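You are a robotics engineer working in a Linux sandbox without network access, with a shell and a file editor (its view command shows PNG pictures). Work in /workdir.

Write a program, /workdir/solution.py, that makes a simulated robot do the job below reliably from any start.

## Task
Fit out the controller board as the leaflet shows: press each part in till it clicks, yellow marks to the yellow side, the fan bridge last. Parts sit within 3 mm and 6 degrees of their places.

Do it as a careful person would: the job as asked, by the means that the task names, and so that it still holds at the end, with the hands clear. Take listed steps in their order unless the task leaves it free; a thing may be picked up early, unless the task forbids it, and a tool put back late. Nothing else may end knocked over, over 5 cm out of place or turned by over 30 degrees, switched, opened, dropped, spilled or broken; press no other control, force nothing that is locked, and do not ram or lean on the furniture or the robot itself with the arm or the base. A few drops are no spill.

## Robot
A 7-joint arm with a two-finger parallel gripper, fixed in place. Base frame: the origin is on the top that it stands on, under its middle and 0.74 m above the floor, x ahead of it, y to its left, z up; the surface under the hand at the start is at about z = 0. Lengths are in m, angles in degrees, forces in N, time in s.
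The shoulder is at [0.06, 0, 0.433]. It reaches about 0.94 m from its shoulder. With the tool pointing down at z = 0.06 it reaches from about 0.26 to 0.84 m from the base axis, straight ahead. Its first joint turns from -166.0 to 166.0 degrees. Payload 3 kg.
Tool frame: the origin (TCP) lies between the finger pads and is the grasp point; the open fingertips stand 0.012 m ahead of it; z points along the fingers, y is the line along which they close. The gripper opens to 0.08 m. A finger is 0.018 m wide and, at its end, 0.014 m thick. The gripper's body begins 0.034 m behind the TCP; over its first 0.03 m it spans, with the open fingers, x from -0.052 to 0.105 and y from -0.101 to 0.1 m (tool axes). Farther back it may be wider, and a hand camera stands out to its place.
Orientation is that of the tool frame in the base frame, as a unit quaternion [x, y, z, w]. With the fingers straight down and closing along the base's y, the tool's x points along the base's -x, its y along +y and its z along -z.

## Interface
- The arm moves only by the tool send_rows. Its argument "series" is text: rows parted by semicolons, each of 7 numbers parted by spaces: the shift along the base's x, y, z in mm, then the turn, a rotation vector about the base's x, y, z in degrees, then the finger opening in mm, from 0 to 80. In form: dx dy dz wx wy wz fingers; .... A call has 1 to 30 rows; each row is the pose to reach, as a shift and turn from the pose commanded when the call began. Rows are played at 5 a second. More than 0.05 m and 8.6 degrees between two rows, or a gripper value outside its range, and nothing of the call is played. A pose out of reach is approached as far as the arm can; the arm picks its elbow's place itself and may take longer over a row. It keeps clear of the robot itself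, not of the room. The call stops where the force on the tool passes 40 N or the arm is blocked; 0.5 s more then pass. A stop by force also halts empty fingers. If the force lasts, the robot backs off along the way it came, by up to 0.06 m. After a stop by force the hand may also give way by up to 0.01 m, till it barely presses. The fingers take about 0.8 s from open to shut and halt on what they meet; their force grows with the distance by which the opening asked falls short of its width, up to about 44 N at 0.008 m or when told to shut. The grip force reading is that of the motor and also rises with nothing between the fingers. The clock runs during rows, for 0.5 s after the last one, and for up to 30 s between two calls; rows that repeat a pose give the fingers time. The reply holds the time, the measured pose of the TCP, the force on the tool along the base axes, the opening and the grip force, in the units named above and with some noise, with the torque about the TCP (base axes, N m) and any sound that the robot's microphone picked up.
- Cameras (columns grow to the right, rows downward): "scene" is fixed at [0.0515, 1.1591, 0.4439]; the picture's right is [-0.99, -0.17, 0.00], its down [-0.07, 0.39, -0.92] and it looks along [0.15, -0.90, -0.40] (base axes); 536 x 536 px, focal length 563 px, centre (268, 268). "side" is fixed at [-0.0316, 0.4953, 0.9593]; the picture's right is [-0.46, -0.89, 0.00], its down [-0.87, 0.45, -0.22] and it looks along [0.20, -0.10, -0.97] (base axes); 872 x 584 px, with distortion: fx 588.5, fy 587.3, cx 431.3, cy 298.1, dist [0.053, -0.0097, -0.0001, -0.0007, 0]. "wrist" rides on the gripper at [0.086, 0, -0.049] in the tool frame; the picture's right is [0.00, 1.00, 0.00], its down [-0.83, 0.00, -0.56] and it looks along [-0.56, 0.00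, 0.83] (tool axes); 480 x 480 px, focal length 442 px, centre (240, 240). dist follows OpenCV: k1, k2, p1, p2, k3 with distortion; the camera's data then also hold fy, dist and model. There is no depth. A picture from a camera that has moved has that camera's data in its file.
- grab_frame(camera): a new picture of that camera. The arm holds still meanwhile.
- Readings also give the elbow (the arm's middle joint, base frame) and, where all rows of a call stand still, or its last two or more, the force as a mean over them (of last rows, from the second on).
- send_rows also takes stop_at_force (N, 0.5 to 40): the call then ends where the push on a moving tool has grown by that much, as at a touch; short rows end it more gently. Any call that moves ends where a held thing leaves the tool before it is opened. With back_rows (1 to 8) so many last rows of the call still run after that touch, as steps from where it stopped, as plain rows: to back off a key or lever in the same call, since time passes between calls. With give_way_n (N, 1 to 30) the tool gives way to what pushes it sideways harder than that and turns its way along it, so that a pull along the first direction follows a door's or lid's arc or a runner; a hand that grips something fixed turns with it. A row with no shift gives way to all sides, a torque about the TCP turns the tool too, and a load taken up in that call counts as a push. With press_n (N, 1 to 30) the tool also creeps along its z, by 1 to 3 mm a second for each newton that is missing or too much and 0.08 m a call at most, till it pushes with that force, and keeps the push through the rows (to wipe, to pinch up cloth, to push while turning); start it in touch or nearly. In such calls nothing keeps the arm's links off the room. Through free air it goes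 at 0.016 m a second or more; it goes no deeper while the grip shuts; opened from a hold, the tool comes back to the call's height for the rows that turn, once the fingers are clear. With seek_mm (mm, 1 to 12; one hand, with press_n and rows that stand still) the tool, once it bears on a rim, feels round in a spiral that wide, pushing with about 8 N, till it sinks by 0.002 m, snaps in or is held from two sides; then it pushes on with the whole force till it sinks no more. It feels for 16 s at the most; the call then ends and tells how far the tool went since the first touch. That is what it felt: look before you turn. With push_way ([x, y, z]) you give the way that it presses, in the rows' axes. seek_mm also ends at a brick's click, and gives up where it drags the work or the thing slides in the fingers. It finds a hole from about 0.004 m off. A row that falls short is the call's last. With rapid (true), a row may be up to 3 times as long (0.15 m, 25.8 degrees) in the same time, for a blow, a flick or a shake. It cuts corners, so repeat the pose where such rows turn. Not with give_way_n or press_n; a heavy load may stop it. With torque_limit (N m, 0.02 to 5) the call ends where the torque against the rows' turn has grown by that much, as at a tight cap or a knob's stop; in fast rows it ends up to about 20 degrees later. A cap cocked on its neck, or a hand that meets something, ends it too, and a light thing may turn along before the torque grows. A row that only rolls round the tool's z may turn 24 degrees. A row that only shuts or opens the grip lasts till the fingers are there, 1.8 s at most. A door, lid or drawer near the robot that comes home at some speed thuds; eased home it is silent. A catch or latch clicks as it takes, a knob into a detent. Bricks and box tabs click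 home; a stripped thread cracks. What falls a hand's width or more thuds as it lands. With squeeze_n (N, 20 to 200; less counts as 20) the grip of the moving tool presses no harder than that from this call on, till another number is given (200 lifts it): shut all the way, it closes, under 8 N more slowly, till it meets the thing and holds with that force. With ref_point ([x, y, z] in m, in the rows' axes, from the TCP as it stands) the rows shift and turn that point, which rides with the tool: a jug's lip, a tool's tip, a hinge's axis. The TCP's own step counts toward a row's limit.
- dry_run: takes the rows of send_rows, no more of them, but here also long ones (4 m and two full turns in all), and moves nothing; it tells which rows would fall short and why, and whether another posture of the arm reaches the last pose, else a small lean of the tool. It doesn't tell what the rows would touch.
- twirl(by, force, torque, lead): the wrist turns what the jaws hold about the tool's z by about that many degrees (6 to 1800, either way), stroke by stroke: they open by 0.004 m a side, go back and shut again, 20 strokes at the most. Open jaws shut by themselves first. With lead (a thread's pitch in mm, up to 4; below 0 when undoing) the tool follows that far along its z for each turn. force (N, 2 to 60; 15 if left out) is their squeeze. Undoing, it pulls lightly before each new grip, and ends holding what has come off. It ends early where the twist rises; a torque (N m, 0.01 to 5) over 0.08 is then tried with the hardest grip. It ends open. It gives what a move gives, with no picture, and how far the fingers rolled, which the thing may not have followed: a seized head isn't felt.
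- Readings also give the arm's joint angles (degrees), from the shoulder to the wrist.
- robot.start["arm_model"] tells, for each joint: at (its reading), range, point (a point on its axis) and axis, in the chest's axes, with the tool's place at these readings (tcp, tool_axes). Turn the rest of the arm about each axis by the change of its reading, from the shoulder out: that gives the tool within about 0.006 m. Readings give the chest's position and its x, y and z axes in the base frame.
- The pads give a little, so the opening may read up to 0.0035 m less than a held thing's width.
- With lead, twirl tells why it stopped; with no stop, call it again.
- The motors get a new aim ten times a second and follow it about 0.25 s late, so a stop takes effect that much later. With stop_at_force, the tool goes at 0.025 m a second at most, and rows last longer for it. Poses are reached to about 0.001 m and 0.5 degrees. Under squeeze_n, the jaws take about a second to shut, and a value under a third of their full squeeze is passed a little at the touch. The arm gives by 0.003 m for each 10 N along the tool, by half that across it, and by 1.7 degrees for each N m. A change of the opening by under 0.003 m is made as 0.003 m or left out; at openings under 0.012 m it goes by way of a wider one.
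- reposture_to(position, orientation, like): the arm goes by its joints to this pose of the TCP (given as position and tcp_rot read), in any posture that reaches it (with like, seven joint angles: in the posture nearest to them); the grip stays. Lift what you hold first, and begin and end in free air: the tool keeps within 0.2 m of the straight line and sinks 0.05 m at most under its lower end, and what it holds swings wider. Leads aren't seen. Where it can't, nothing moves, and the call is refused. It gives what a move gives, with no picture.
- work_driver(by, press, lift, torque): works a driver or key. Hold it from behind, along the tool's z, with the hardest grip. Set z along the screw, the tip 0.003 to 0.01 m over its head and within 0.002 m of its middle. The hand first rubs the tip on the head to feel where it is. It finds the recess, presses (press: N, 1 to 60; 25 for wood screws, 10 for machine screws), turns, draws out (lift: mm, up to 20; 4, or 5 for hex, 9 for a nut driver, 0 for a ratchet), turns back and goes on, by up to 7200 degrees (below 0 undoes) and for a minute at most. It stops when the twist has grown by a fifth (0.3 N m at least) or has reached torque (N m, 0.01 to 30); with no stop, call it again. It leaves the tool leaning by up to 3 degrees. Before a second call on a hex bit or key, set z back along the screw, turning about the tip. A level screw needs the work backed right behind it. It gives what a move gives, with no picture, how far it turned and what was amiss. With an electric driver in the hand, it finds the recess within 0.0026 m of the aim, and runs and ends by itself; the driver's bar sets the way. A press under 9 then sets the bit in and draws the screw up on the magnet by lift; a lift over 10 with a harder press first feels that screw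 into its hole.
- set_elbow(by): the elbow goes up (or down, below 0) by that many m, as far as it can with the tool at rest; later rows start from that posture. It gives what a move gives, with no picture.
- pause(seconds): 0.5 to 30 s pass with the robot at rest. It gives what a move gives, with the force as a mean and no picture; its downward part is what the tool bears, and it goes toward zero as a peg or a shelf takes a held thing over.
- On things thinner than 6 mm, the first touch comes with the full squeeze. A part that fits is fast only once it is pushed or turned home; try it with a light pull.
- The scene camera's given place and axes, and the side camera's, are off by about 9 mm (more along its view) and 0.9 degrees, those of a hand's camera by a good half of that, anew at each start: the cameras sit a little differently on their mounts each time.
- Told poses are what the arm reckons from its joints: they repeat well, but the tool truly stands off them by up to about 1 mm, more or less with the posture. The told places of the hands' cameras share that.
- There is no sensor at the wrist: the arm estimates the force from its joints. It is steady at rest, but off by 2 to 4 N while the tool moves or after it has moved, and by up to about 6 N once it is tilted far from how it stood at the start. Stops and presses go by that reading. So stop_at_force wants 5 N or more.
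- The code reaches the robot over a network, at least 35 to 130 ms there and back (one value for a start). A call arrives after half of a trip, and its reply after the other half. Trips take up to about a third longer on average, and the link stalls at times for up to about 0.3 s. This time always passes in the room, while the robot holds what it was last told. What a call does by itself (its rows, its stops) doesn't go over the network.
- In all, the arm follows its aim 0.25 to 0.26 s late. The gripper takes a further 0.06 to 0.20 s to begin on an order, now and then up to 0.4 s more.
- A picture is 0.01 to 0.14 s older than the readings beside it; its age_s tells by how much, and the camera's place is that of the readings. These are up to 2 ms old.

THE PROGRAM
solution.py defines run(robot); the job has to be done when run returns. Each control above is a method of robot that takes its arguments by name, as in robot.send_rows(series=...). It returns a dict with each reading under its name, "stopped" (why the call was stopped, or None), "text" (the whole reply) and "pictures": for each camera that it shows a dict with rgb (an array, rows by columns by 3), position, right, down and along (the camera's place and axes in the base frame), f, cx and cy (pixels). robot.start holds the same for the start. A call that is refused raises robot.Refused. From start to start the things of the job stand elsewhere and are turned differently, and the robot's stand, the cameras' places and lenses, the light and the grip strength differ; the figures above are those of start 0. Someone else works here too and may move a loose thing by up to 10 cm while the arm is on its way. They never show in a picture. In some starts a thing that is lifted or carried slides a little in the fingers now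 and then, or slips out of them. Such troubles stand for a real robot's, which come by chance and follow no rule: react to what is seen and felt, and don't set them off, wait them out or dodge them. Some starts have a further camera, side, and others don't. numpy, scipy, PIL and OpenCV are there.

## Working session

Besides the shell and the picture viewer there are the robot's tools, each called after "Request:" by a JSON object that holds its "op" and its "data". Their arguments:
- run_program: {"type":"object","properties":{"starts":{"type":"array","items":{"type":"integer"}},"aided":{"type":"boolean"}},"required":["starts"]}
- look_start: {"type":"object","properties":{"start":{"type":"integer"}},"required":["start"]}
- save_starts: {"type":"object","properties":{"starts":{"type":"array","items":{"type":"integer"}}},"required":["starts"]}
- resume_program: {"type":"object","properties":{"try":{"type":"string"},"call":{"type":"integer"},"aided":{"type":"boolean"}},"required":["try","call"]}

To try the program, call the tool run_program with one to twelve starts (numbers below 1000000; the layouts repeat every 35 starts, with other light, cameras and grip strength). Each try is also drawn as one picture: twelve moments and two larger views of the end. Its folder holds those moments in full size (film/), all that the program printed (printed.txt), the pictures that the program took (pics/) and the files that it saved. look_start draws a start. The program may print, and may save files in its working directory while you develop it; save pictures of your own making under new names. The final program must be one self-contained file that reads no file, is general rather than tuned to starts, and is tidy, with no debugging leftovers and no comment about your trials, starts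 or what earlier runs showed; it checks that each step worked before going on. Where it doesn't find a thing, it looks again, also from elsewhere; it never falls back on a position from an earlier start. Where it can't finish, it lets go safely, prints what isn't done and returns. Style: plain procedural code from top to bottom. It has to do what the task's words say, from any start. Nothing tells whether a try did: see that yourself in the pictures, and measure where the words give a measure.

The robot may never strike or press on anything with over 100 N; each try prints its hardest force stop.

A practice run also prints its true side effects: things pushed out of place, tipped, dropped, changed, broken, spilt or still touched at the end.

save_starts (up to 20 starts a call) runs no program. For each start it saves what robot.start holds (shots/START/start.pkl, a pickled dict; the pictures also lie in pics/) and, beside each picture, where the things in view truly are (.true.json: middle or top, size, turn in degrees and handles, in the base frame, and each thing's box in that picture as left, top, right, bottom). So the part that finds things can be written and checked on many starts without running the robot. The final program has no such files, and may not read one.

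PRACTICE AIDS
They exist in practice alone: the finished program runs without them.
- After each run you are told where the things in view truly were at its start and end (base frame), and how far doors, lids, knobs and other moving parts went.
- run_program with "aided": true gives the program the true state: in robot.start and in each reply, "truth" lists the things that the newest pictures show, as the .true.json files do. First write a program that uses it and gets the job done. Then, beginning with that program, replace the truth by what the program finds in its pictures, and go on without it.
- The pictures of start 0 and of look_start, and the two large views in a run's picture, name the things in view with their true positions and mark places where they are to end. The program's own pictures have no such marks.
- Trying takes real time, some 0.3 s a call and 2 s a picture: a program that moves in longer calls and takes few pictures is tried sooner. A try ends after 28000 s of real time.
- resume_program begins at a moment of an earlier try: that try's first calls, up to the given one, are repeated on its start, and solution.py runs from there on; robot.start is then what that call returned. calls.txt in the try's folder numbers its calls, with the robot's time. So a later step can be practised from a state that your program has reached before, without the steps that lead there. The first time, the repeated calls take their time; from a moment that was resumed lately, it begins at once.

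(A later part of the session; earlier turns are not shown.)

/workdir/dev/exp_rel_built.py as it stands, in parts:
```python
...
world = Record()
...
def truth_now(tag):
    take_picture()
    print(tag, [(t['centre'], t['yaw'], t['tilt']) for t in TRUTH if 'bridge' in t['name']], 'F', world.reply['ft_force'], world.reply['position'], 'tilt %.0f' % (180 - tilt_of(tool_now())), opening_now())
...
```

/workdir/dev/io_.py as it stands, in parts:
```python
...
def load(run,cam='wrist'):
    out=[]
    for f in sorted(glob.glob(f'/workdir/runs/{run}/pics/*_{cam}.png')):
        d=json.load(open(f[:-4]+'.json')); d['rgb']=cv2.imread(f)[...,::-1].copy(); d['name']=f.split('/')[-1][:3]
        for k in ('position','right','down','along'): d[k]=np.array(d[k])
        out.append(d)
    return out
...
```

```bash
cd /workdir; cat src/s3_arm.py src/s7_search.py
```

```text
# ---------------------------------------------------------------------------------------------------- arm and obstacles

world = Record()
CAMERA = pose(np.array([[0, 1, 0], [-0.8265, 0, -0.563], [-0.563, 0, 0.8265]]).T, (86, 0, -48.6))
HAND_BODY = solids([(-22, 22, -102, 102, -104, -34), (-32, 32, -102, 102, -104, -60), (-53, -20, -19, 19, -95, -46.3),
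                    (70, 99.5, -18, 18, -70, -53), (20, 105, -18, 18, -110, -62), (-65, 65, -75, 75, -160, -104),
                    (-58, 58, -58, 58, -290, -160)])
STAND = solids([(-202, 145, -140, 220, 53, 102), (-100, 140, -65, 65, 100, 500), (-100, 115, -103, 103, 100, 500)])
TABLE = solids([(-2000, 2000, -2000, 2000, -100, 0)])


def fingers(opening):
    half = opening / 2
    return solids([(-9, 9, half, half + 15, -7, 12), (-9, 9, -half - 15, -half, -7, 12),
                   (-11, 11, half + 5, half + 26, -34, -7), (-11, 11, -half - 26, -half - 5, -34, -7)])


def hand(opening):
    return joined(fingers(opening), HAND_BODY)


def part_solids(part, frame=None):
    return solids(part.kind.body + part.kind.pins, part.pose if frame is None else frame)


def obstacles(without=None):
    """Everything that the hand has to keep clear of, in the base frame."""
    parts = [part for part in world.parts if part is not without and (part.sure or part.merit > 20)]
    return joined(TABLE, STAND, *world.furniture, *map(part_solids, parts))


def tool_pose(heading, tilt):
    """The tool pointing down with its camera towards the heading, then tilted so that the camera rises."""
    return spin(z=heading) @ spin(180) @ spin(y=tilt)


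def forward(joints):
    """Tool poses for rows of joint angles, with the joints' points and axes."""
    arm, frame, points, axes = world.arm, pose(position=np.zeros((len(joints), 3))), [], []
    for angles, point, axis in zip((joints - arm.at).T, arm.points, arm.axes):
        points.append(apply(frame, point))
        axes.append(frame[:, :3, :3] @ axis)
        rotation = turn(angles[:, None] * axis)
        frame = frame @ pose(rotation, point - rotation @ point)
    return frame @ arm.tool, np.stack(points, 1), np.stack(axes, 1)


def first_postures(targets):
    """Rough joint angles for tool poses, with the elbow up."""
    bearing = np.degrees(np.arctan2(targets[:, 1, 3], targets[:, 0, 3] - world.arm.points[0, 0]))
    heading = np.degrees(np.arctan2(targets[:, 1, 0] + targets[:, 0, 1], targets[:, 0, 0] - targets[:, 1, 1]))
    joints = np.tile([0, 25, 0, 120, 0, 55, 0.0], (len(targets), 1))
    joints[:, 0], joints[:, 6] = bearing, (405 - heading + bearing) % 360 - 225
    return joints


def inverse(targets, near=None):
    """Joint angles for tool poses, with the elbow up as far as the joints allow, and whether each pose is reached."""
    joints = first_postures(targets) if near is None else near
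    low, high = world.arm.range.T + [[3], [-3]]
    for step in range(36):
        frames, points, axes = forward(joints)
        error = np.c_[(targets - frames)[:, :3, 3] / 5, turn_vector(targets @ invert(frames))]
        error *= np.minimum(1, 25 / (length(error)[:, None] + 1e-9))
        slopes = np.concatenate([np.radians(np.cross(axes, frames[:, None, :3, 3] - points)) / 5, axes], 2)
        free = slopes * np.where((joints <= low) | (joints >= high), 0.02, 1)[..., None]
        relax = -0.3 * joints * (np.arange(7) == 2) * (step < 27)
        wanted = error - (relax[..., None] * slopes).sum(1)
        change = free @ np.linalg.solve(np.swapaxes(free, 1, 2) @ slopes + 0.002 * np.eye(6), wanted[..., None])
        joints = np.clip(joints + relax + change[..., 0], low, high)
    return joints, length(error) < 0.1


def forearm_clearance(joints):
    _, points, _ = forward(joints)
    elbow, wrist = points[:, 3], points[:, 5]
    frames = pose(frame_along((elbow - wrist) / length(elbow - wrist)[:, None]), wrist)
    return clearance(frames, solids([(-65, 65, -65, 65, -65, 450)]), joined(TABLE, *world.furniture))


def reachable(targets):
    """Which tool poses the arm can take without its forearm meeting anything, and its joint angles there."""
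    if not len(targets):
        return np.zeros(0, bool), np.zeros((0, 7))
    joints, reached = inverse(targets)
    return reached & (forearm_clearance(joints) > 5), joints


def tool_now():
    return pose(Rotation.from_quat(world.reply['tcp_rot']).as_matrix(), 1000 * np.array(world.reply['position']))


def opening_now():
    return 1000 * world.reply['gripper_width']


def joints_now():
    return np.array(world.reply['joint angles'])


def rows_text(start, poses, opening):
    rows = np.c_[(poses - start)[:, :3, 3], turn_vector(poses @ invert(start)), np.full(len(poses), min(opening, 80))]
    return ';'.join(' '.join(f'{value:.3f}' for value in row) for row in rows)


def send(series, **options):
    """Plays rows and counts the clicks heard, less parts that pop out. False if the call was stopped or fell short."""
    world.reply = world.robot.send_rows(series=series, **options)
    world.clicks += world.reply['text'].count('snap') - world.reply['text'].count('pop')
    trace_reply() #D
    return not world.reply['stopped'] and 'out of reach' not in world.reply['text']


def follow(poses, opening=None, **options):
    """Takes the tool through the poses. False if a call was stopped or fell short."""
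    start, world.opening = tool_now(), world.opening if opening is None else opening
    while len(poses):
        count = min(30, np.argmax(np.r_[angle_between(poses, start) > 170, True]))
        if not send(rows_text(start, poses[:count], world.opening), **options):
            return False
        start, poses = poses[count - 1], poses[count:]
    return True


def straight(start, end, step=40.0):
    """Poses on the straight way to the end, at most a step apart."""
    offset, rotation = (end - start)[:3, 3], turn_vector(end @ invert(start))
    count = max(1, int(np.ceil(max(length(offset) / step, length(rotation) / 7.5))))
    share = np.arange(1, count + 1)[:, None] / count
    return pose(turn(share * rotation) @ start[:3, :3], start[:3, 3] + share * offset)


def move(target, step=40.0, opening=None, **options):
    return follow(straight(tool_now(), target, step), opening, **options)


def set_fingers(opening, **options):
    """Moves the fingers with the tool at rest and returns the opening that they come to."""
    follow(np.array([tool_now()] * 2), opening, **options)
    return opening_now()


def between(postures, step):
    """Postures on the straight ways through the given ones, with no joint turning more than a step at a time."""
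    return np.concatenate([np.linspace(first, last, 2 + int((abs(last - first) / step).max()))[1:]
                           for first, last in zip(postures, postures[1:])])


def route(end, body):
    """The postures of a clear way to a pose: direct if possible, else raised, nearer to the board's middle, or with the
    hand set upright. None if there is no such way."""
    start, ends = tool_now(), np.array([joints_now(), inverse(end[None])[0][0]])
    blocks, best = obstacles(world.held), (-3, None)
    for rise, inward, upright in ((0, 0, 0), (30, 0, 0), (60, 0, 0), (80, 0.4, 0), (130, 0.3, 0), (150, 0.7, 0),
                                  (100, 0, 1), (160, 0.3, 1), (220, 0, 1), (220, 1, 0), (220, 1, 1)):
        stops = np.array([start, end])
        stops[:, :3, :3] = turn(upright * np.degrees(np.cross(stops[:, :3, 2], [0, 0, -1]))) @ stops[:, :3, :3]
        stops[:, :3, 3] += inward * (world.board - stops)[:, :3, 3] * [1, 1, 0] + [0, 0, rise]
        stops[:, 2, 3] = np.minimum(stops[:, 2, 3], max(start[2, 3], end[2, 3], 300))
        raised = inverse(stops, ends)[0]
        for used in ([1], [0], [0, 1]) if rise else [[]]:
            postures = np.vstack([ends[0], raised[used], ends[1]])
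            joints = between(postures, 2)
            tools = forward(joints)[0]
            dip = min(start[2, 3], end[2, 3], 120) - tools[:, 2, 3].min()
            gap = min(clearance(tools, body, blocks).min(), forearm_clearance(joints).min(), 14 - dip)
            if gap > best[0] + 1:
                best = gap, postures
            if gap > 8:
                return postures
    return best[1]


def take_posture(joints, tool):
    """Goes to a tool pose by the joints or, where that is refused, by rows along the same way."""
    try:
        world.reply = world.robot.reposture_to(position=list(tool[:3, 3] / 1000), like=list(joints),
                                               orientation=list(Rotation.from_matrix(tool[:3, :3]).as_quat()))
    except world.robot.Refused:
        note('  refused', str(__import__('sys').exc_info()[1])[:150], joints_now().round(), joints.round(), tool_now()[:3, 3].round(), tool[:3, 3].round()) #D
        way = [tool_now(), *forward(between([joints_now(), joints], 4))[0][:-1], tool, tool]
        return follow(np.concatenate([straight(first, last) for first, last in zip(way, way[1:])]))
    trace_reply() #D
    if abs(joints_now() - joints)[:4].max() > 20: note('! posture', joints.round(), joints_now().round()) #D
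    return not world.reply['stopped']


def travel(target, opening=None):
    """Goes through free air to the target. It goes by the joints, so that the elbow stays where it's planned."""
    body = hand(opening_now() if opening is None else opening)
    if world.held:
        body = joined(body, part_solids(world.held, world.held.in_hand))
    postures = route(target, body)
    if postures is None: note('! no route') #D
    if postures is None and tool_now()[2, 3] < 200 and move(shift(z=40) @ tool_now(), stop_at_force=15):
        postures = route(target, body)
    if postures is None:
        return False
    if opening is not None and abs(opening - opening_now()) > 1:
        set_fingers(opening)
    stops = between(postures, np.array([70] * 6 + [200]))
    return all(take_posture(joints, tool) for joints, tool in zip(stops, [*forward(stops)[0][:-1], target]))


def connect(robot):
    """Reads the arm's model and starts with nothing known about the scene."""
    model, chest = robot.start['arm_model'], 1000 * np.array(robot.start['chest position'])
    axes = np.array(model['axis'])
    world.arm = Record(at=np.array(model['at']), range=np.array(model['range']), axes=axes / length(axes)[:, None],
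                       points=1000 * np.array(model['point']) + chest,
                       tool=pose(Rotation.from_matrix(np.array(model['tool_axes']).T).as_matrix(),
                                 1000 * np.array(model['tcp']) + chest))
    world.arm.range[0] = np.clip(world.arm.range[0], -120, 120)  # farther round, the elbow meets the camera's pole
    world.robot, world.reply, world.opening, world.clicks = robot, robot.start, 80, 0
    world.board, world.camera_error, world.furniture = tool_now(), np.eye(4), []
    world.parts, world.held, world.failures, world.laid = [], None, [], 0


# ---------------------------------------------------------------------------------------------------- finding the parts

SIGHTS = sphere_points(260)
RANDOM = np.random.default_rng(0)


def skin(kind, sight):
    """Samples of the faces and edges that show from one direction: point, evidence layer and weight of each."""
    model, faces, edges = kind.model, 110, 70
    eye = pose(frame_along(-sight), kind.middle + 12 * kind.radius * sight)
    corners = apply(invert(eye), kind.corners)
    low, high = corners[:, :2].min(0) * 1.08, corners[:, :2].max(0) * 1.08
    spots = low + (high - low) * (np.arange(6 * faces)[:, None] * [0.754878, 0.56984] % 1)
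    rays = np.c_[spots / (12 * kind.radius), np.ones(len(spots))] @ eye[:3, :3].T
    depths, boxes, _ = cast(model, eye[:3, 3], rays)
    hits = np.resize(np.nonzero(boxes >= 0)[0], faces)
    area = np.prod(high - low) * (boxes >= 0).mean()
    canvas = Record(focal=36 * kind.radius, centre=400, relief=None, hidden=np.zeros((800, 800), np.uint8))
    shown = visible_edges(model, canvas, invert(eye))[0]
    picks = shown[np.linspace(0, len(shown) - 1, edges).astype(int)]
    points = eye[:3, 3] + depths[hits, None] * rays[hits]
    return np.r_[np.c_[points, model.colours[boxes[hits]], [area / faces] * faces],
                 np.c_[model.edges[picks], [EDGE] * edges, [0.3 * area / edges] * edges]]


def all_round(frames, step):
    return (spin(z=np.arange(0, 360, step))[:, None] @ frames).reshape(-1, 4, 4)


def prepare_kinds():
    """Works out for each kind how it looks from all sides and in which ways it can lie."""
    leans = invert(pose(frame_along(sphere_points(110))))
    for name, kind in KINDS.items():
        kind.name, kind.model = name, make_model(kind.boxes, 2.5 if name == 'fan bridge' else 1.2)
        kind.corners = box_corners(solids(kind.body + kind.pins)).reshape(-1, 3)
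        kind.middle = (kind.corners.min(0) + kind.corners.max(0)) / 2
        kind.radius = float(length(kind.corners - kind.middle).max())
        kind.skins = np.array([skin(kind, sight) for sight in SIGHTS], np.float32)
        kind.rests = np.array([np.eye(4), spin(180)] + [spin(y=-tilt) @ spin(z=way) for tilt, way in kind.lying])
        kind.turns = np.concatenate([all_round(kind.rests, 6), all_round(leans, 20)])
        kind.grips = None


def blot_out(view, part):
    frames, halves = part_solids(part)
    paint(view.relief, view, apply(invert(camera_of(view)), box_corners((frames, halves + 1))), 999)


def among(picture, parts, boxes=slice(None)):
    """The picture with a relief: at each pixel, the height below which these parts or the board's boxes hide things."""
    evidence_of(picture)
    view = Record(**{**vars(picture), 'relief': np.full(picture.hidden.shape, -3, np.float32)})
    for corners, low, high in zip(apply(seen_from(picture, world.board), BOARD.corners[boxes]), BOARD.low, BOARD.high):
        paint(view.relief, view, [corners], (low[2] + high[2]) / 2 - 2)
        paint(view.relief, view, [corners[1::2]], high[2] - 1)
    for part in parts:
        blot_out(view, part)
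    return view


def skins_seen(kind, seen):
    return kind.skins[((invert(seen)[:, :3, 3] - kind.middle) @ SIGHTS.T).argmax(1)]


def merits(kind, poses, pictures):
    """How well the pictures bear out each pose: the mean over the pictures of evidence times area."""
    total = np.zeros(len(poses))
    for picture in pictures:
        seen = seen_from(picture, poses).astype(np.float32)
        samples, evidence, camera = skins_seen(kind, seen), evidence_of(picture), camera_of(picture).astype(np.float32)
        points = samples[..., :3] @ np.swapaxes(seen[:, :3, :3], 1, 2) + seen[:, None, :3, 3]
        column, row = np.clip(project(picture, points) + 0.5, 0, evidence.shape[1] - 1).astype(np.int32).T
        shown = (points @ camera[2, :3] + camera[2, 3]).T > picture.relief[row, column]
        total += (evidence[samples[..., 3].T.astype(np.int32), row, column] * samples[..., 4].T * shown).sum(0)
    return total / 50 / len(pictures)


def support_heights(point):
    """The least and the greatest height at which a thing near this point can rest."""
< truncated lines 300-350 >
...es).reshape(-1, 4, 4)
    poses = distinct(kind, guesses, judged(guesses), 4 * count, 0.4 * kind.radius)
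    for size in (2, 1.6, 1.3, 1, 0.8, 0.6, 0.45, 0.3):
        steps = RANDOM.normal(size=(len(poses), 50, 6)) * size * scale
        steps[:, 0] = 0
        centres = pose(position=apply(poses, kind.middle))
        trials = centres[:, None] @ nudge(steps) @ (invert(centres) @ poses)[:, None]
        values = judged(trials.reshape(-1, 4, 4)).reshape(len(poses), -1)
        poses = distinct(kind, trials[np.arange(len(poses)), values.argmax(1)], values.max(1),
                         count * (2 if size > 1 else 1), 0.3 * kind.radius)
    return poses, judged(poses)


def showing(pictures, point, margin):
    """The pictures in which a point shows with some room round it."""
    chosen = []
    for picture in pictures:
        at = apply(invert(camera_of(picture)), point)
        column, row = np.clip(project(picture, at + margin * CORNERS), 0, len(picture.hidden) - 1).astype(int).T
        chosen += [picture] if at[2] > 50 and not picture.hidden[row, column].any() else []
    return chosen


def spots_in(picture, colours):
    """Patches of the given colours in a picture: where they lie and how large they are."""
    layers = [COLOUR_NAMES.index(colour) for colour in colours]
    mask = ((evidence_of(picture)[layers].max(0) > 22) & (picture.relief < 999)).astype(np.uint8)
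    mask = cv2.morphologyEx(cv2.morphologyEx(mask, cv2.MORPH_OPEN, np.ones((2, 2))), cv2.MORPH_CLOSE, np.ones((4, 4)))
    _, _, stats, middles = cv2.connectedComponentsWithStats(mask)
    low, high = on_level(picture, middles[1:], 18), on_level(picture, middles[1:], 38)
    points = np.where((abs(apply(invert(world.board), high)[:, :2]) < (108, 70)).all(1, keepdims=True), high, low)
    areas = stats[1:, 4] * (apply(invert(camera_of(picture)), points)[:, 2] / picture.focal) ** 2
    return [Record(picture=picture, point=point, area=area, layers=layers) for point, area in zip(points, areas)]


def likely_spots(pictures, kind, colours):
    """One spot for each place where the colours could belong to such a part, the largest first."""
    least, most = (500, 9000) if kind.radius > 50 else (8, 800)
    spots = [spot for picture in pictures for spot in spots_in(picture, colours) if least < spot.area < most]
    chosen = []
    for spot in sorted(spots, key=lambda spot: -spot.area):
        if all(length(spot.point - other.point) > 0.9 * kind.radius for other in chosen):
            chosen.append(spot)
    return chosen


def middle_of(part):
    return apply(part.pose, part.kind.middle)


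def new_part(kind, poses, merit, views):
    """A part at the first of these poses. It is sure once it has been seen closely."""
    return Record(kind=kind, pose=poses[0], others=poses, merit=merit, score=merit, views=views, sure=False,
                  seated=False)


def candidates(kind, pictures, colours, allowed):
    """The best poses of such a part, resting or leaning, at each allowed spot of the colours."""
    found = []
    for spot in [spot for spot in likely_spots(pictures, kind, colours) if allowed(spot.point)][:10]:
        views, guesses = showing(pictures, spot.point, 6)[:4] or [spot.picture], guesses_at(kind, spot)
        resting = guesses[unrest(kind, guesses) < 1]
        if len(resting):
            poses, values = joined(search(kind, resting, views, 3, False), search(kind, guesses, views, 2, True))
            found.append(new_part(kind, poses[np.argsort(-values)], values.max(), views))
    return found


def relay_in_holder(pictures, allowed, close):
    """The relay has its holder's colour, so there it's known by its edges alone."""
    x, y = next(place[1:] for place in HOLDERS if place[0] == 'relay')
    kind, frame = KINDS['relay'], world.board @ shift(x, y, HOLDER_TOP)
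    views = showing(pictures, frame[:3, 3], 12)
    if not views or not allowed(frame[:3, 3]):
        return []
    frame, quality = fit_edges(kind.model, views, frame, [0.7, 0.7, 0.3, 1, 1, 1], [2, 1.5, 1])
    note('  holder q %.2f' % quality) #D
    part = new_part(kind, frame[None], 600 * quality, views)
    part.sure = close and len(views) > 1
    part.says = 'holder', quality.round(2) #D
    return [part] if quality > (0.15 if close else 0.21) else []


def on_table(point):
    """Whether a point lies where parts may lie: near the kit and before the leaflet."""
    x, y, _ = apply(invert(world.board), point)
    along, behind, _ = apply(invert(world.leaflet), point)
    return abs(x) < 540 and -300 < y < 300 and (behind < 5 or abs(along) > 240)


def overlap(part, blocks):
    """How deep the part's body reaches into these boxes."""
    return -min(clearance(part.pose[None], solids(limits), blocks, 0)[0] for limits in part.kind.body)


def identify(pictures, names, known, allowed, expected=None):
    """The parts of the named kinds that show beside the known ones. Those with a strong colour come first, then a relay
    in its holder; what is left of yellow, gold and grey may be a radio, a relay or a driver on its head. With an
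    expected part, the pictures are close ones of it."""
    vivid = [(name, [KINDS[name].sign]) for name in KINDS if KINDS[name].sign in COLOUR_NAMES[VIVID]]
    faint = [(name, ['yellow', 'gold']) for name in ('radio', 'relay', 'blue driver', 'red driver')]
    parts, views = [], [among(picture, known) for picture in pictures]
    for searches in (vivid, [], faint + [('relay', ['slate'])]):
        found = [part for name, colours in searches if name in names
                 for part in candidates(KINDS[name], views, colours, allowed)]
        if not searches and 'relay' in names:
            found = relay_in_holder(views, allowed, bool(expected))
        if expected and searches is vivid and expected.kind.sign in COLOUR_NAMES[VIVID]:
            poses, values = search(expected.kind, expected.pose[None], views, 2, True)
            found.append(new_part(expected.kind, poses, values[0], views))
            found[-1].others = np.concatenate([poses, expected.pose[None]])
        found = [part for part in found if part.merit > 10]
        for part in found if expected and searches else []:
            sharpen(part)
            part.score += 30 * (part.kind is expected.kind)
            twins = [KINDS[name] for name in sorted(names) if KINDS[name].body == part.kind.body]
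            part.kind = max(twins, key=lambda kind: merits(kind, part.pose[None], part.views)[0], default=part.kind)
        for part in sorted(found, key=lambda part: -part.score):
            blocks = joined(world.furniture[0], *map(part_solids, known + parts))
            if not searches or merits(part.kind, part.pose[None], part.views)[0] > max(10, part.merit / 2) and (
                    part.merit > 80 or overlap(part, blocks) < 4):
                parts.append(part)
                for view in views:
                    blot_out(view, part)
    return parts


def settle(part):
    """Where a part is about in one of its resting poses, on the table, on the kit or in a holder, makes that exact."""
    kind, middle = part.kind, middle_of(part)
    up = kind.rests[(kind.rests[:, 2, :3] @ part.pose[2, :3]).argmax(), 2, :3]
    swing_by = np.degrees(np.cross(part.pose[:3, :3] @ up, [0, 0, 1]))
    rested = pose(turn(swing_by), middle) @ pose(position=-middle) @ part.pose
    bottom, upright = apply(rested, kind.corners)[:, 2].min(), up[2] > 0.99
    holders = apply(world.board, [(x, y, HOLDER_TOP) for _, x, y in HOLDERS] + [(-185, 94, HOLDER_TOP)])
    held = upright and length(holders - rested[:3, 3]).min() < 10
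    gap = rested[2, 3] - HOLDER_TOP if held else bottom - KIT_TOP * (bottom > KIT_TOP / 2)
    supported = -4.5 < gap < (4.5 if held or support_heights(middle)[1] <= KIT_TOP + 1 else 3)
    if length(swing_by) < 7 and (supported or upright):
        part.pose = shift(z=-gap * supported) @ rested


def sharpen(part):
    """Fits the best poses of a part to the edges in close pictures and keeps the one that agrees best."""
    kind, views, reach = part.kind, part.views, [6, 4] * (part.kind.radius > 50) + [3, 2, 1.5, 1]

    def fitted(frames):
        fits = [fit_edges(kind.model, views, frame, [2, 2, 2, *[1 if unrest(kind, frame) < 1 else 6] * 2, 6], reach,
                          invert(frame) @ pose(position=apply(frame, kind.middle))) for frame in frames]
        poses, qualities = map(np.array, zip(*fits))
        values = merits(kind, poses, views)
        sunk = np.clip(support_heights(middle_of(part))[0] - apply(poses, kind.corners)[..., 2].min(1) - 3, 0, 3)
        resting = unrest(kind, poses) < 4
        return poses, qualities, values, values + kind.radius * (30 * qualities + 1.5 * resting - sunk)

    first = fitted(part.others)
    poses, qualities, values, scores = joined(first, fitted(first[0][[first[3].argmax()]] @ spin(z=180)))
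    best = scores.argmax()
    part.pose, part.merit, part.score = poses[best], values[best], scores[best]
    part.sure = len(views) > 1 and qualities[best] > (0.12 if part.merit > 90 else 0.19)
    part.says = 'merit', values[best].round(), qualities[best].round(2) #D
    settle(part)


def others_than(part):
    return [other for other in world.parts if other is not part]


def wanted_kinds():
    """The kinds to look for: those of the steps still to do, but not the bridge while its place is known."""
    steps = STEPS[sum(part.seated for part in world.parts):]
    return {step[0] for step in steps} - {part.kind.name for part in world.parts if part.sure and part.kind.radius > 50}


def survey(pictures):
    """Finds the loose parts roughly. Those that have been seen closely are kept if they still show in their places."""
    for part in [part for part in world.parts if not part.seated]:
        views = [among(picture, []) for picture in showing(pictures, middle_of(part), 6)]
        if views and (not part.sure or merits(part.kind, part.pose[None], views)[0] < 20):
            world.parts.remove(part)
    for part in identify(pictures, wanted_kinds(), world.parts, on_table):
        part.views = None
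        world.parts.append(part)
        note('  rough', part.kind.name, where(part.pose), round(part.merit)) #D


def look_from_sides(point, count, distances, apart, taken=()):
    pictures = []
    for _ in range(count):
        picture = look_at(point, distances, [*taken, *pictures], apart, (34, 20, 48, 6, -8, 60))
        pictures += [picture] if picture else []
    return pictures


def recognise(pictures, part):
    """Finds a part and its neighbours anew in close pictures, and gives those found."""
    point, reach = middle_of(part), 110 if part.kind.radius > 50 else 55
    world.parts = [other for other in others_than(part) if other.seated or other.kind.radius > 50
                   or length(middle_of(other) - point) > 40 or len(showing(pictures, middle_of(other), 8)) < 2]
    known = [middle_of(other) for other in world.parts]

    def allowed(at):
        return length((at - point)[:2]) < reach and on_table(at) and all(length(at - other) > 12 for other in known)

    found = identify(pictures, wanted_kinds(), world.parts, allowed, part) if pictures else []
    for new in found:
        note('  seen', new.kind.name, where(new.pose), *new.says, '' if new.sure else 'UNSURE') #D
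        keep(new.views, new, 'seen') #D
        new.views = None if new.sure else [Record(told=picture.told) for picture in pictures]
        if new.sure or new.merit > 60:
            world.parts.append(new)
    return [new for new in found if new in world.parts]


def inspect(part):
    """Looks closely at a part from two sides, and from a third if it seems to lean. True if such a part is there."""
    point, distances = middle_of(part), (270, 240, 300) if part.kind.radius > 50 else (150, 180, 220)
    pictures = look_from_sides(point, 2, distances, 35, part.views or ())
    found = [new for new in recognise(pictures, part) if new.kind is part.kind]
    leaning = [new for new in found if new.sure and unrest(new.kind, new.pose) > 4]
    if leaning:
        pictures += look_from_sides(point, 1, distances, 35, pictures)
        found = [new for new in recognise(pictures, leaning[0]) if new.kind is part.kind]
    return bool(found)


def find_again(part):
    """Looks for a part that may have moved: closely where it was, and if it isn't there, round about."""
    if not inspect(part):
        note('! look around') #D
        survey(look_from_sides(middle_of(part), 3, (330, 290, 370), 25))


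def find(name):
    """A loose part of this kind that has been seen closely. If none is known, looks at whatever might be one, then
    over the whole table again."""
    for attempt in range(4):
        if attempt > 1:
            note('! overview') #D
            survey(overview(40 * (attempt - 2)))
        for part in sorted(world.parts, key=lambda part: (part.kind.name != name, -part.merit)) + [None]:
            ready = [other for other in world.parts if other.kind.name == name and other.sure and not other.seated]
            if ready:
                return min(ready, key=lambda other: tilt_of(other.pose))
            if part not in world.parts or part.sure:
                continue
            if part.kind.name == name and part.merit > 100:
                find_again(part)
            elif part.kind.name == name or attempt and part.merit > 40:
                inspect(part)
    return None


def track(part, view, turned, shifts, pivot, spread):
    """Finds a part near its expected pose in one picture, trying each of the turned poses with each of the shifts and
    then fitting edges about the pivot. Gives the pose and the quality of the fit."""
    kind, field, trials, values = part.kind, edge_field(view), [], []

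    def worth(poses, edges):
        moved = length(apply(poses, kind.middle) - middle_of(part)) / 1.2
        angle = np.minimum(angle_between(poses, part.pose), 10) * kind.radius / 70
        return merits(kind, poses, [view]) + kind.radius * (30 * edges - 0.7 * np.log1p(moved ** 2 + angle ** 2))

    for frame in turned:
        trials.append(pose(position=shifts) @ frame)
        index, _, normals = visible_edges(kind.model, view, seen_from(view, frame))
        pixels = project(view, apply(seen_from(view, trials[-1]), kind.model.edges[index]))
        column, row = np.clip(pixels + 0.5, 0, len(field) - 1).astype(int).transpose(2, 0, 1)
        values.append(worth(trials[-1], (field[row, column] * edge_weights(normals)).sum((1, 2)) / (len(index) + 10)))
    guesses = [part.pose, *distinct(kind, np.concatenate(trials), np.concatenate(values), 4, 1.5)]
    fits = [fit_edges(kind.model, [view], guess, spread, [2, 1.5, 1], invert(guess) @ pivot) for guess in guesses]
    poses, qualities = map(np.array, zip(*fits))
    best = worth(poses, qualities).argmax()
    TRACKED[:] = worth(poses, qualities).round(), qualities.round(2) #D
    return poses[best], qualities[best]
```

```bash
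cd /workdir; python - <<'E'
import cv2,numpy as np,os
d='runs/041_start306/pics/'
ids=[i for i in range(815,935) if os.path.exists(d+'%03d_wrist.png'%i)]
print(ids)
ims=[]
for i in ids[:12]:
    im=cv2.resize(cv2.imread(d+'%03d_wrist.png'%i),(400,400)); cv2.putText(im,str(i),(2,14),0,0.5,(0,0,0),3); cv2.putText(im,str(i),(2,14),0,0.5,(255,255,255),1); ims.append(im)
c=4; ims+=[ims[0]*0]*(-len(ims)%c)
cv2.imwrite('pics/a.png',np.vstack([np.hstack(ims[i:i+c]) for i in range(0,len(ims),c)]))
E
```

```text
[815, 826, 828, 831, 835, 847, 869, 872, 875, 892, 894, 897, 915, 917, 920]
```

View /workdir/pics/a.png

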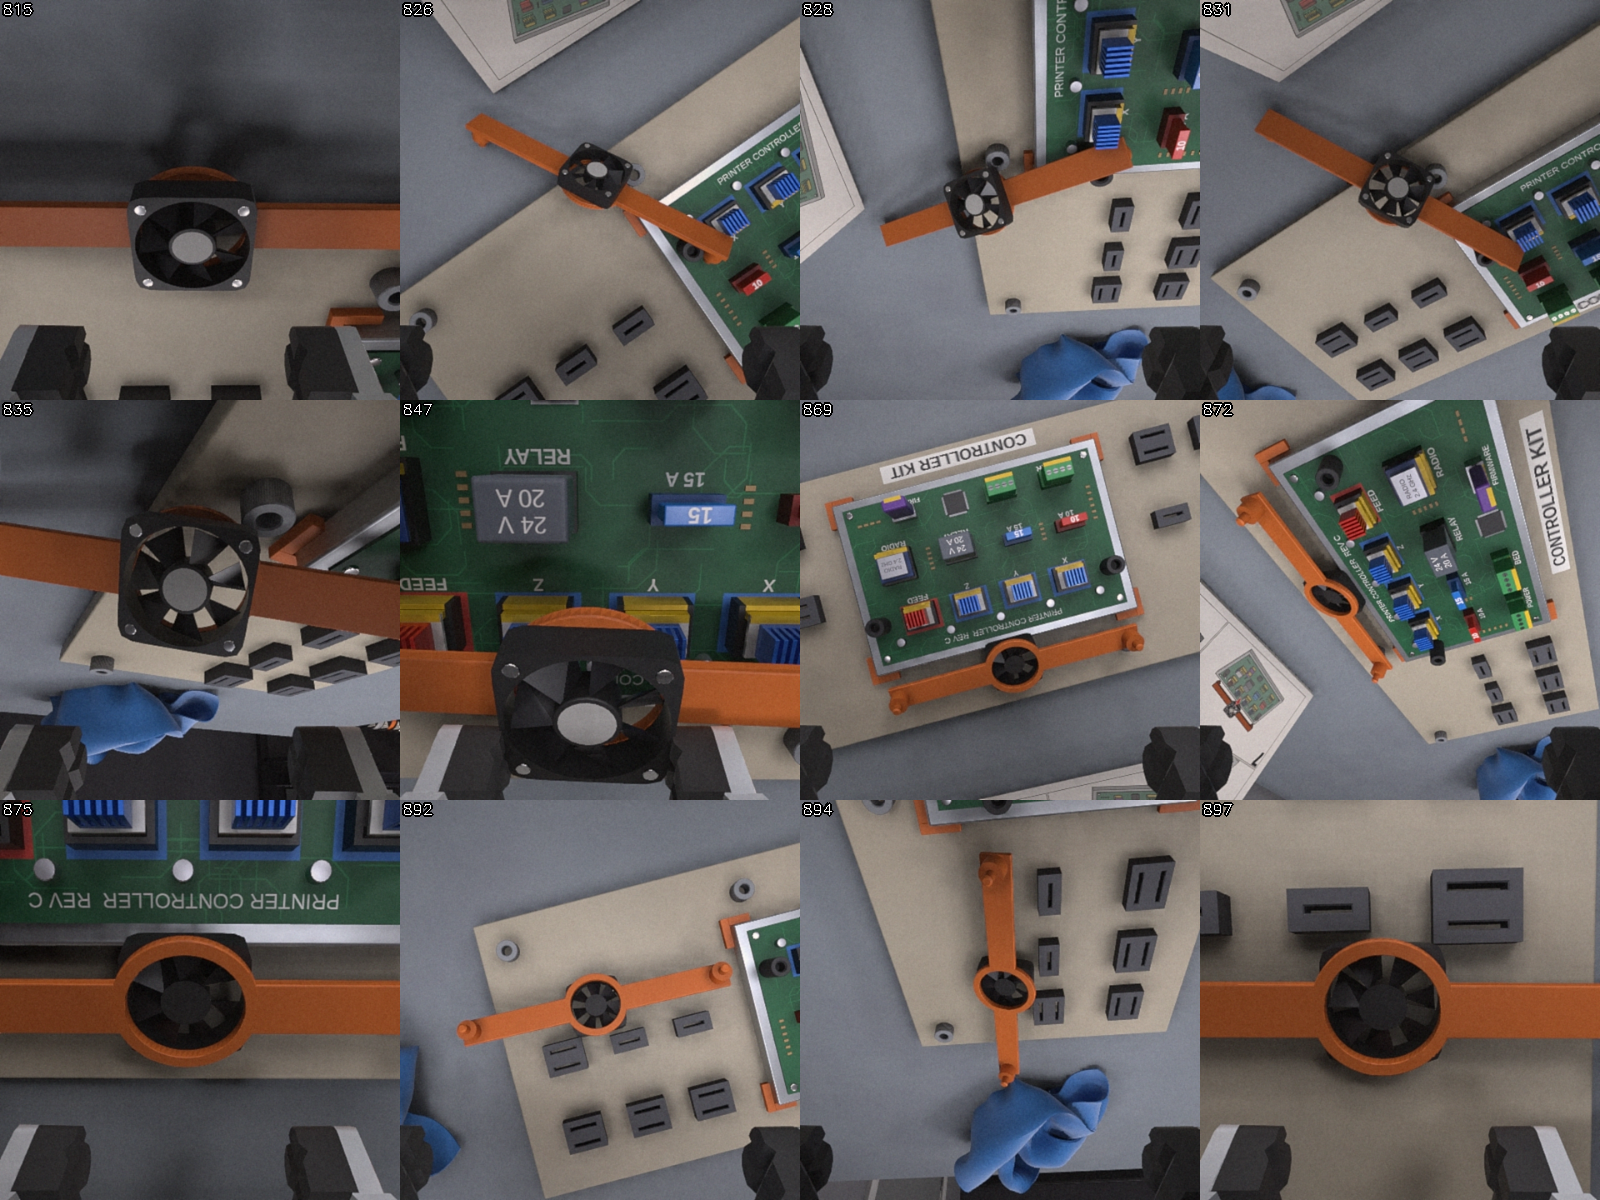

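```bash
cd /workdir; python - <<'E'
import glob,os,json
d='runs/041_start306/'
F=sorted((int(os.path.basename(f).split('_')[0]),os.path.basename(f)) for f in glob.glob(d+'pics/*.png'))
F=[f for f in F if f[0]>0]
G=[l.split() for l in open(d+'calls.txt') if 'grab' in l]
print(len(F),len(G))
for f,g in list(zip(F,G))[115:135]: print(f,g)
print(json.load(open(d+'pics/892_wrist.json')))
E
ls runs/041_start306 runs/045_start306 runs/045_start306/pics; sed -n 150,205p src/s7_search.py >/dev/null; grep -n "def support_heights" -A52 src/s7_search.py
```

```text
161 161
(835, '835_wrist.png') ['782', '1264.0', 's', 'grab_frame']
(847, '847_wrist.png') ['794', '1282.2', 's', 'grab_frame']
(869, '869_wrist.png') ['816', '1318.0', 's', 'grab_frame']
(872, '872_wrist.png') ['818', '1320.1', 's', 'grab_frame']
(875, '875_wrist.png') ['821', '1326.9', 's', 'grab_frame']
(892, '892_wrist.png') ['838', '1356.0', 's', 'grab_frame']
(894, '894_wrist.png') ['840', '1358.0', 's', 'grab_frame']
(897, '897_wrist.png') ['843', '1365.7', 's', 'grab_frame']
(915, '915_wrist.png') ['860', '1394.5', 's', 'grab_frame']
(917, '917_wrist.png') ['862', '1396.5', 's', 'grab_frame']
(920, '920_wrist.png') ['865', '1403.0', 's', 'grab_frame']
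(937, '937_wrist.png') ['882', '1431.5', 's', 'grab_frame']
(939, '939_wrist.png') ['884', '1433.6', 's', 'grab_frame']
(942, '942_wrist.png') ['887', '1439.9', 's', 'grab_frame']
(960, '960_wrist.png') ['904', '1469.4', 's', 'grab_frame']
(962, '962_wrist.png') ['906', '1471.4', 's', 'grab_frame']
(965, '965_wrist.png') ['909', '1479.0', 's', 'grab_frame']
(982, '982_wrist.png') ['926', '1507.6', 's', 'grab_frame']
(984, '984_wrist.png') ['928', '1509.6', 's', 'grab_frame']
(987, '987_wrist.png') ['931', '1517.4', 's', 'grab_frame']
{'position': [0.657, 0.3209, 0.306], 'right': [-0.866, -0.5, 0.0022], 'down': [-0.5, 0.866, 0.0069], 'along': [-0.0054, 0.0049, -1.0], 'f': 442.5, 'cx': 240.0, 'cy': 240.0, 'age_s': 0.034}
runs/041_start306:
calls.txt
film
film.png
pics
printed.txt
solution.py

runs/045_start306:
calls.txt
film
film.png
log.txt
pics
printed.txt
solution.py
state000.pkl
state001.pkl
state002.pkl
state003.pkl

runs/045_start306/pics:
915_wrist.json
915_wrist.png
916_scene.json
916_scene.png
918_wrist.json
918_wrist.png
920_wrist.json
920_wrist.png
922_wrist.json
922_wrist.png
80:def support_heights(point):
81-    """The least and the greatest height at which a thing near this point can rest."""
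82-    x, y, _ = apply(invert(world.board), point)
83-    near = ((BOARD.low[:, :2] - 14 < (x, y)) & (BOARD.high[:, :2] + 14 > (x, y))).all(1)
84-    floor = PCB_TOP if abs(x) < 95 and abs(y) < 58 else KIT_TOP * (abs(x) < 280 and abs(y - 10) < 90)
85-    return floor, BOARD.high[near, 2].max(initial=0)
86-
87-
88-def guesses_at(kind, spot):
89-    """Poses of a part, turned every way and resting on something, that put its colour on a spot of a picture."""
90-    camera, (floor, ceiling) = camera_of(spot.picture), support_heights(spot.point)
91-    turns = pose(position=spot.point) @ kind.turns
92-    samples = skins_seen(kind, seen_from(spot.picture, turns))
93-    weights = np.isin(samples[..., 3], spot.layers) * samples[..., 4]
94-    if kind.radius > 50 and spot.area < 2600:
95-        weights = weights * (samples[..., 0] > 0)
96-    shows = weights.sum(1) > 0.3 * min(spot.area, weights.sum(1).max())
97-    turns = kind.turns[shows]
98-    anchors = (samples[shows, :, :3] * weights[shows, :, None]).sum(1) / weights[shows].sum(1)[:, None]
99-    turns = turns @ pose(position=-anchors)
100-    bottom, ray = apply(turns, kind.corners)[..., 2].min(1, initial=0), spot.point - camera[:3, 3]
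101-    levels = sorted({floor, max(floor, min(ceiling, KIT_TOP)), ceiling if ceiling > HOLDER_TOP else floor})
102-    places = [camera[:3, 3] + ray * (level - bottom - camera[2, 3])[:, None] / ray[2] for level in levels]
103-    return np.concatenate([pose(position=place) @ turns for place in places])
104-
105-
106-def distinct(kind, poses, values, count, apart):
107-    """The best poses whose corners lie that far from each other's."""
108-    corners, chosen, values = apply(poses, kind.corners[:8]), [], values.copy()
109-    while len(chosen) < count and values.max() > -np.inf:
110-        chosen.append(values.argmax())
111-        values[length(corners - corners[chosen[-1]]).mean(1) < apart] = -np.inf
112-    return poses[chosen]
113-
114-
115-def unrest(kind, poses):
116-    """The angle between each pose and the nearest in which such a part can rest."""
117-    return np.degrees(np.arccos(np.minimum(1, (poses[..., 2, :3] @ kind.rests[:, 2, :3].T).max(-1))))
118-
119-
120-def search(kind, guesses, pictures, count, leaning):
121-    """Improves the best guesses by ever smaller random steps, which change their lean only if that is asked for. Gives
122-    the poses and their merits, best first."""
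123-    floor, ceiling = support_heights(apply(guesses[0], kind.middle))
124-    scale = np.repeat([0.7, 65 / kind.radius], 3) * [1, 1, 1, leaning, leaning, 1]
125-
126-    def judged(poses):
127-        bottom = apply(poses, kind.corners)[..., 2].min(1)
128-        astray = np.maximum(0, abs(bottom - np.clip(bottom, floor - 1, ceiling)) - 2)
129-        return merits(kind, poses, pictures) - 0.2 * kind.radius * astray ** 2
130-
131-    guesses = guesses[np.argsort(-judged(guesses))[:400]]
132-    guesses = (pose(position=2 * np.r_[[(0, 0, 0)], CORNERS])[:, None] @ guesses).reshape(-1, 4, 4)
```

```bash
cd /workdir; python - <<'E'
import cv2,numpy as np,os
fs=['041_start306/pics/%d_wrist.png'%i for i in (915,917,920,937,939,942,960,962)]+['045_start306/pics/%d_wrist.png'%i for i in (915,918,920,922)]
ims=[]
for f in fs:
    im=cv2.resize(cv2.imread('runs/'+f),(400,400)); t=f[:3]+' '+f.split('/')[-1][:3]; cv2.putText(im,t,(2,14),0,0.5,(0,0,0),3); cv2.putText(im,t,(2,14),0,0.5,(255,255,255),1); ims.append(im)
c=4; ims+=[ims[0]*0]*(-len(ims)%c)
cv2.imwrite('pics/a.png',np.vstack([np.hstack(ims[i:i+c]) for i in range(0,len(ims),c)]))
E
```

```text
(no output)
```

View /workdir/pics/a.png

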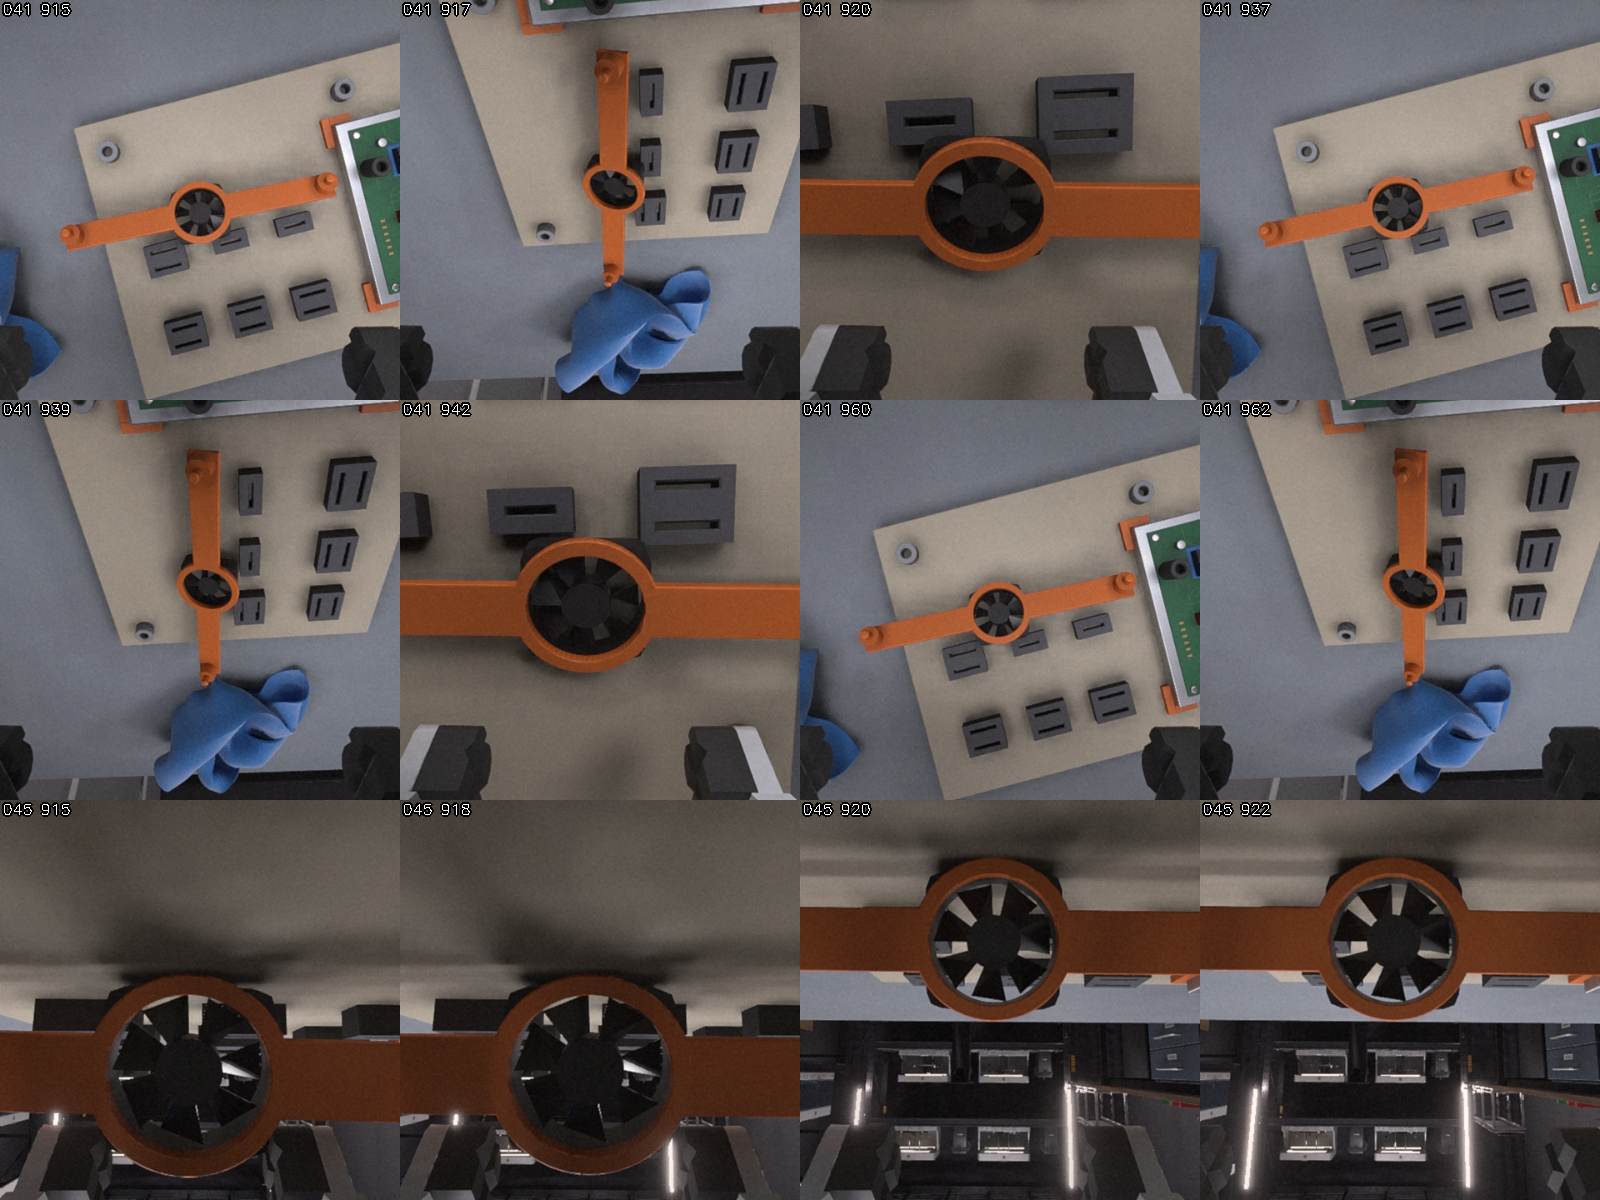

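```bash
cd /workdir; cp dev/exp_rel_built.py solution.py; cat >> solution.py <<'E'
    for i in range(4):
        world.reply = robot.pause(seconds=3); truth_now('wait %d' % i)
E
cat runs/041_start306/pics/915_wrist.json; echo; cat runs/041_start306/pics/917_wrist.json; echo; grep -n "def look_at" -A32 src/s5_pictures.py; grep -n "def take_picture" -A16 src/s5_pictures.py
```

```text
{"position": [0.6569, 0.321, 0.3055], "right": [-0.8678, -0.4969, 0.0009], "down": [-0.4969, 0.8678, 0.0054], "along": [-0.0034, 0.0042, -1.0], "f": 442.5, "cx": 240.0, "cy": 240.0, "age_s": 0.04}
{"position": [0.5166, 0.2054, 0.2355], "right": [-0.6393, 0.7689, -0.0007], "down": [0.5689, 0.4736, 0.6723], "along": [0.5172, 0.4295, -0.7403], "f": 442.5, "cx": 240.0, "cy": 240.0, "age_s": 0.041}
29:def look_at(point, distances, taken=(), apart=30, tilts=(34, 17, 0, 50), headings=np.arange(0, 360, 20), slant=1.0):
30-    """A picture of a point from a pose that is quickly reached, looks down steeply (as far as slant asks for that) and
31-    looks in another direction than the pictures already taken. None if there is no such pose."""
32-    distance, tilt, heading = grid(distances, tilts, headings)
33-    poses = pose(position=point) @ tool_pose(heading, tilt) @ pose(CAMERA[:3, :3]) @ shift(z=-distance) @ invert(CAMERA)
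34-    sight = (poses @ CAMERA)[:, :3, 2]
35-    behind_stand = clearance(pose(frame_along(-sight), point), solids([(-12, 12, -12, 12, 0, 300)]), STAND) < 0
36-    cost = 3 * slant * abs(tilt - tilts[0]) + 2 * abs(distance - distances[0]) + 200 * behind_stand
37-    for picture in taken:
38-        cost = cost + 12 * np.maximum(0, apart - np.degrees(np.arccos(np.clip(sight @ picture.told[:3, 2], -1, 1))))
39-    clear = clearance(poses, hand(80), obstacles(), 12) >= 12
40-    poses, cost = poses[clear], cost[clear]
41-    able, joints = reachable(poses)
42-    cost = cost + abs(joints - joints_now()).max(1, initial=0) + 2 * np.maximum(0, abs(joints[:, 2]) - 15)
43-    for index in np.nonzero(able)[0][np.argsort(cost[able])][:9:2]:
44-        if travel(poses[index], 80):
45-            return take_picture()
46-    return None
47-
48-
49-def on_level(picture, pixels, height):
50-    """Where the rays through these pixels meet a level plane."""
51-    camera = camera_of(picture)
52-    rays = np.c_[(pixels - picture.centre) / picture.focal, np.ones(len(pixels))] @ camera[:3, :3].T
53-    return camera[:3, 3] + rays * (height - camera[2, 3]) / np.minimum(rays[:, 2:], -0.05)
54-
55-
56-def green_patches(picture):
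57-    """Large green patches as they would lie at the controller's height: middle, heading and sizes, largest first."""
58-    red, green, blue = np.moveaxis(cv2.blur(picture.image, (3, 3)) + 8, 2, 0)
59-    mask = ((green > 1.2 * red) & (green > 1.03 * blue)).astype(np.uint8)
60-    outlines = cv2.findContours(cv2.morphologyEx(mask, cv2.MORPH_CLOSE, np.ones((5, 5))), cv2.RETR_EXTERNAL,
61-                                cv2.CHAIN_APPROX_SIMPLE)[0]
25:def take_picture():
26-    return read_picture(world.robot.grab_frame(camera='wrist')['pictures']['wrist'])
27-
28-
29-def look_at(point, distances, taken=(), apart=30, tilts=(34, 17, 0, 50), headings=np.arange(0, 360, 20), slant=1.0):
30-    """A picture of a point from a pose that is quickly reached, looks down steeply (as far as slant asks for that) and
31-    looks in another direction than the pictures already taken. None if there is no such pose."""
32-    distance, tilt, heading = grid(distances, tilts, headings)
33-    poses = pose(position=point) @ tool_pose(heading, tilt) @ pose(CAMERA[:3, :3]) @ shift(z=-distance) @ invert(CAMERA)
34-    sight = (poses @ CAMERA)[:, :3, 2]
35-    behind_stand = clearance(pose(frame_along(-sight), point), solids([(-12, 12, -12, 12, 0, 300)]), STAND) < 0
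36-    cost = 3 * slant * abs(tilt - tilts[0]) + 2 * abs(distance - distances[0]) + 200 * behind_stand
37-    for picture in taken:
38-        cost = cost + 12 * np.maximum(0, apart - np.degrees(np.arccos(np.clip(sight @ picture.told[:3, 2], -1, 1))))
39-    clear = clearance(poses, hand(80), obstacles(), 12) >= 12
40-    poses, cost = poses[clear], cost[clear]
41-    able, joints = reachable(poses)
```

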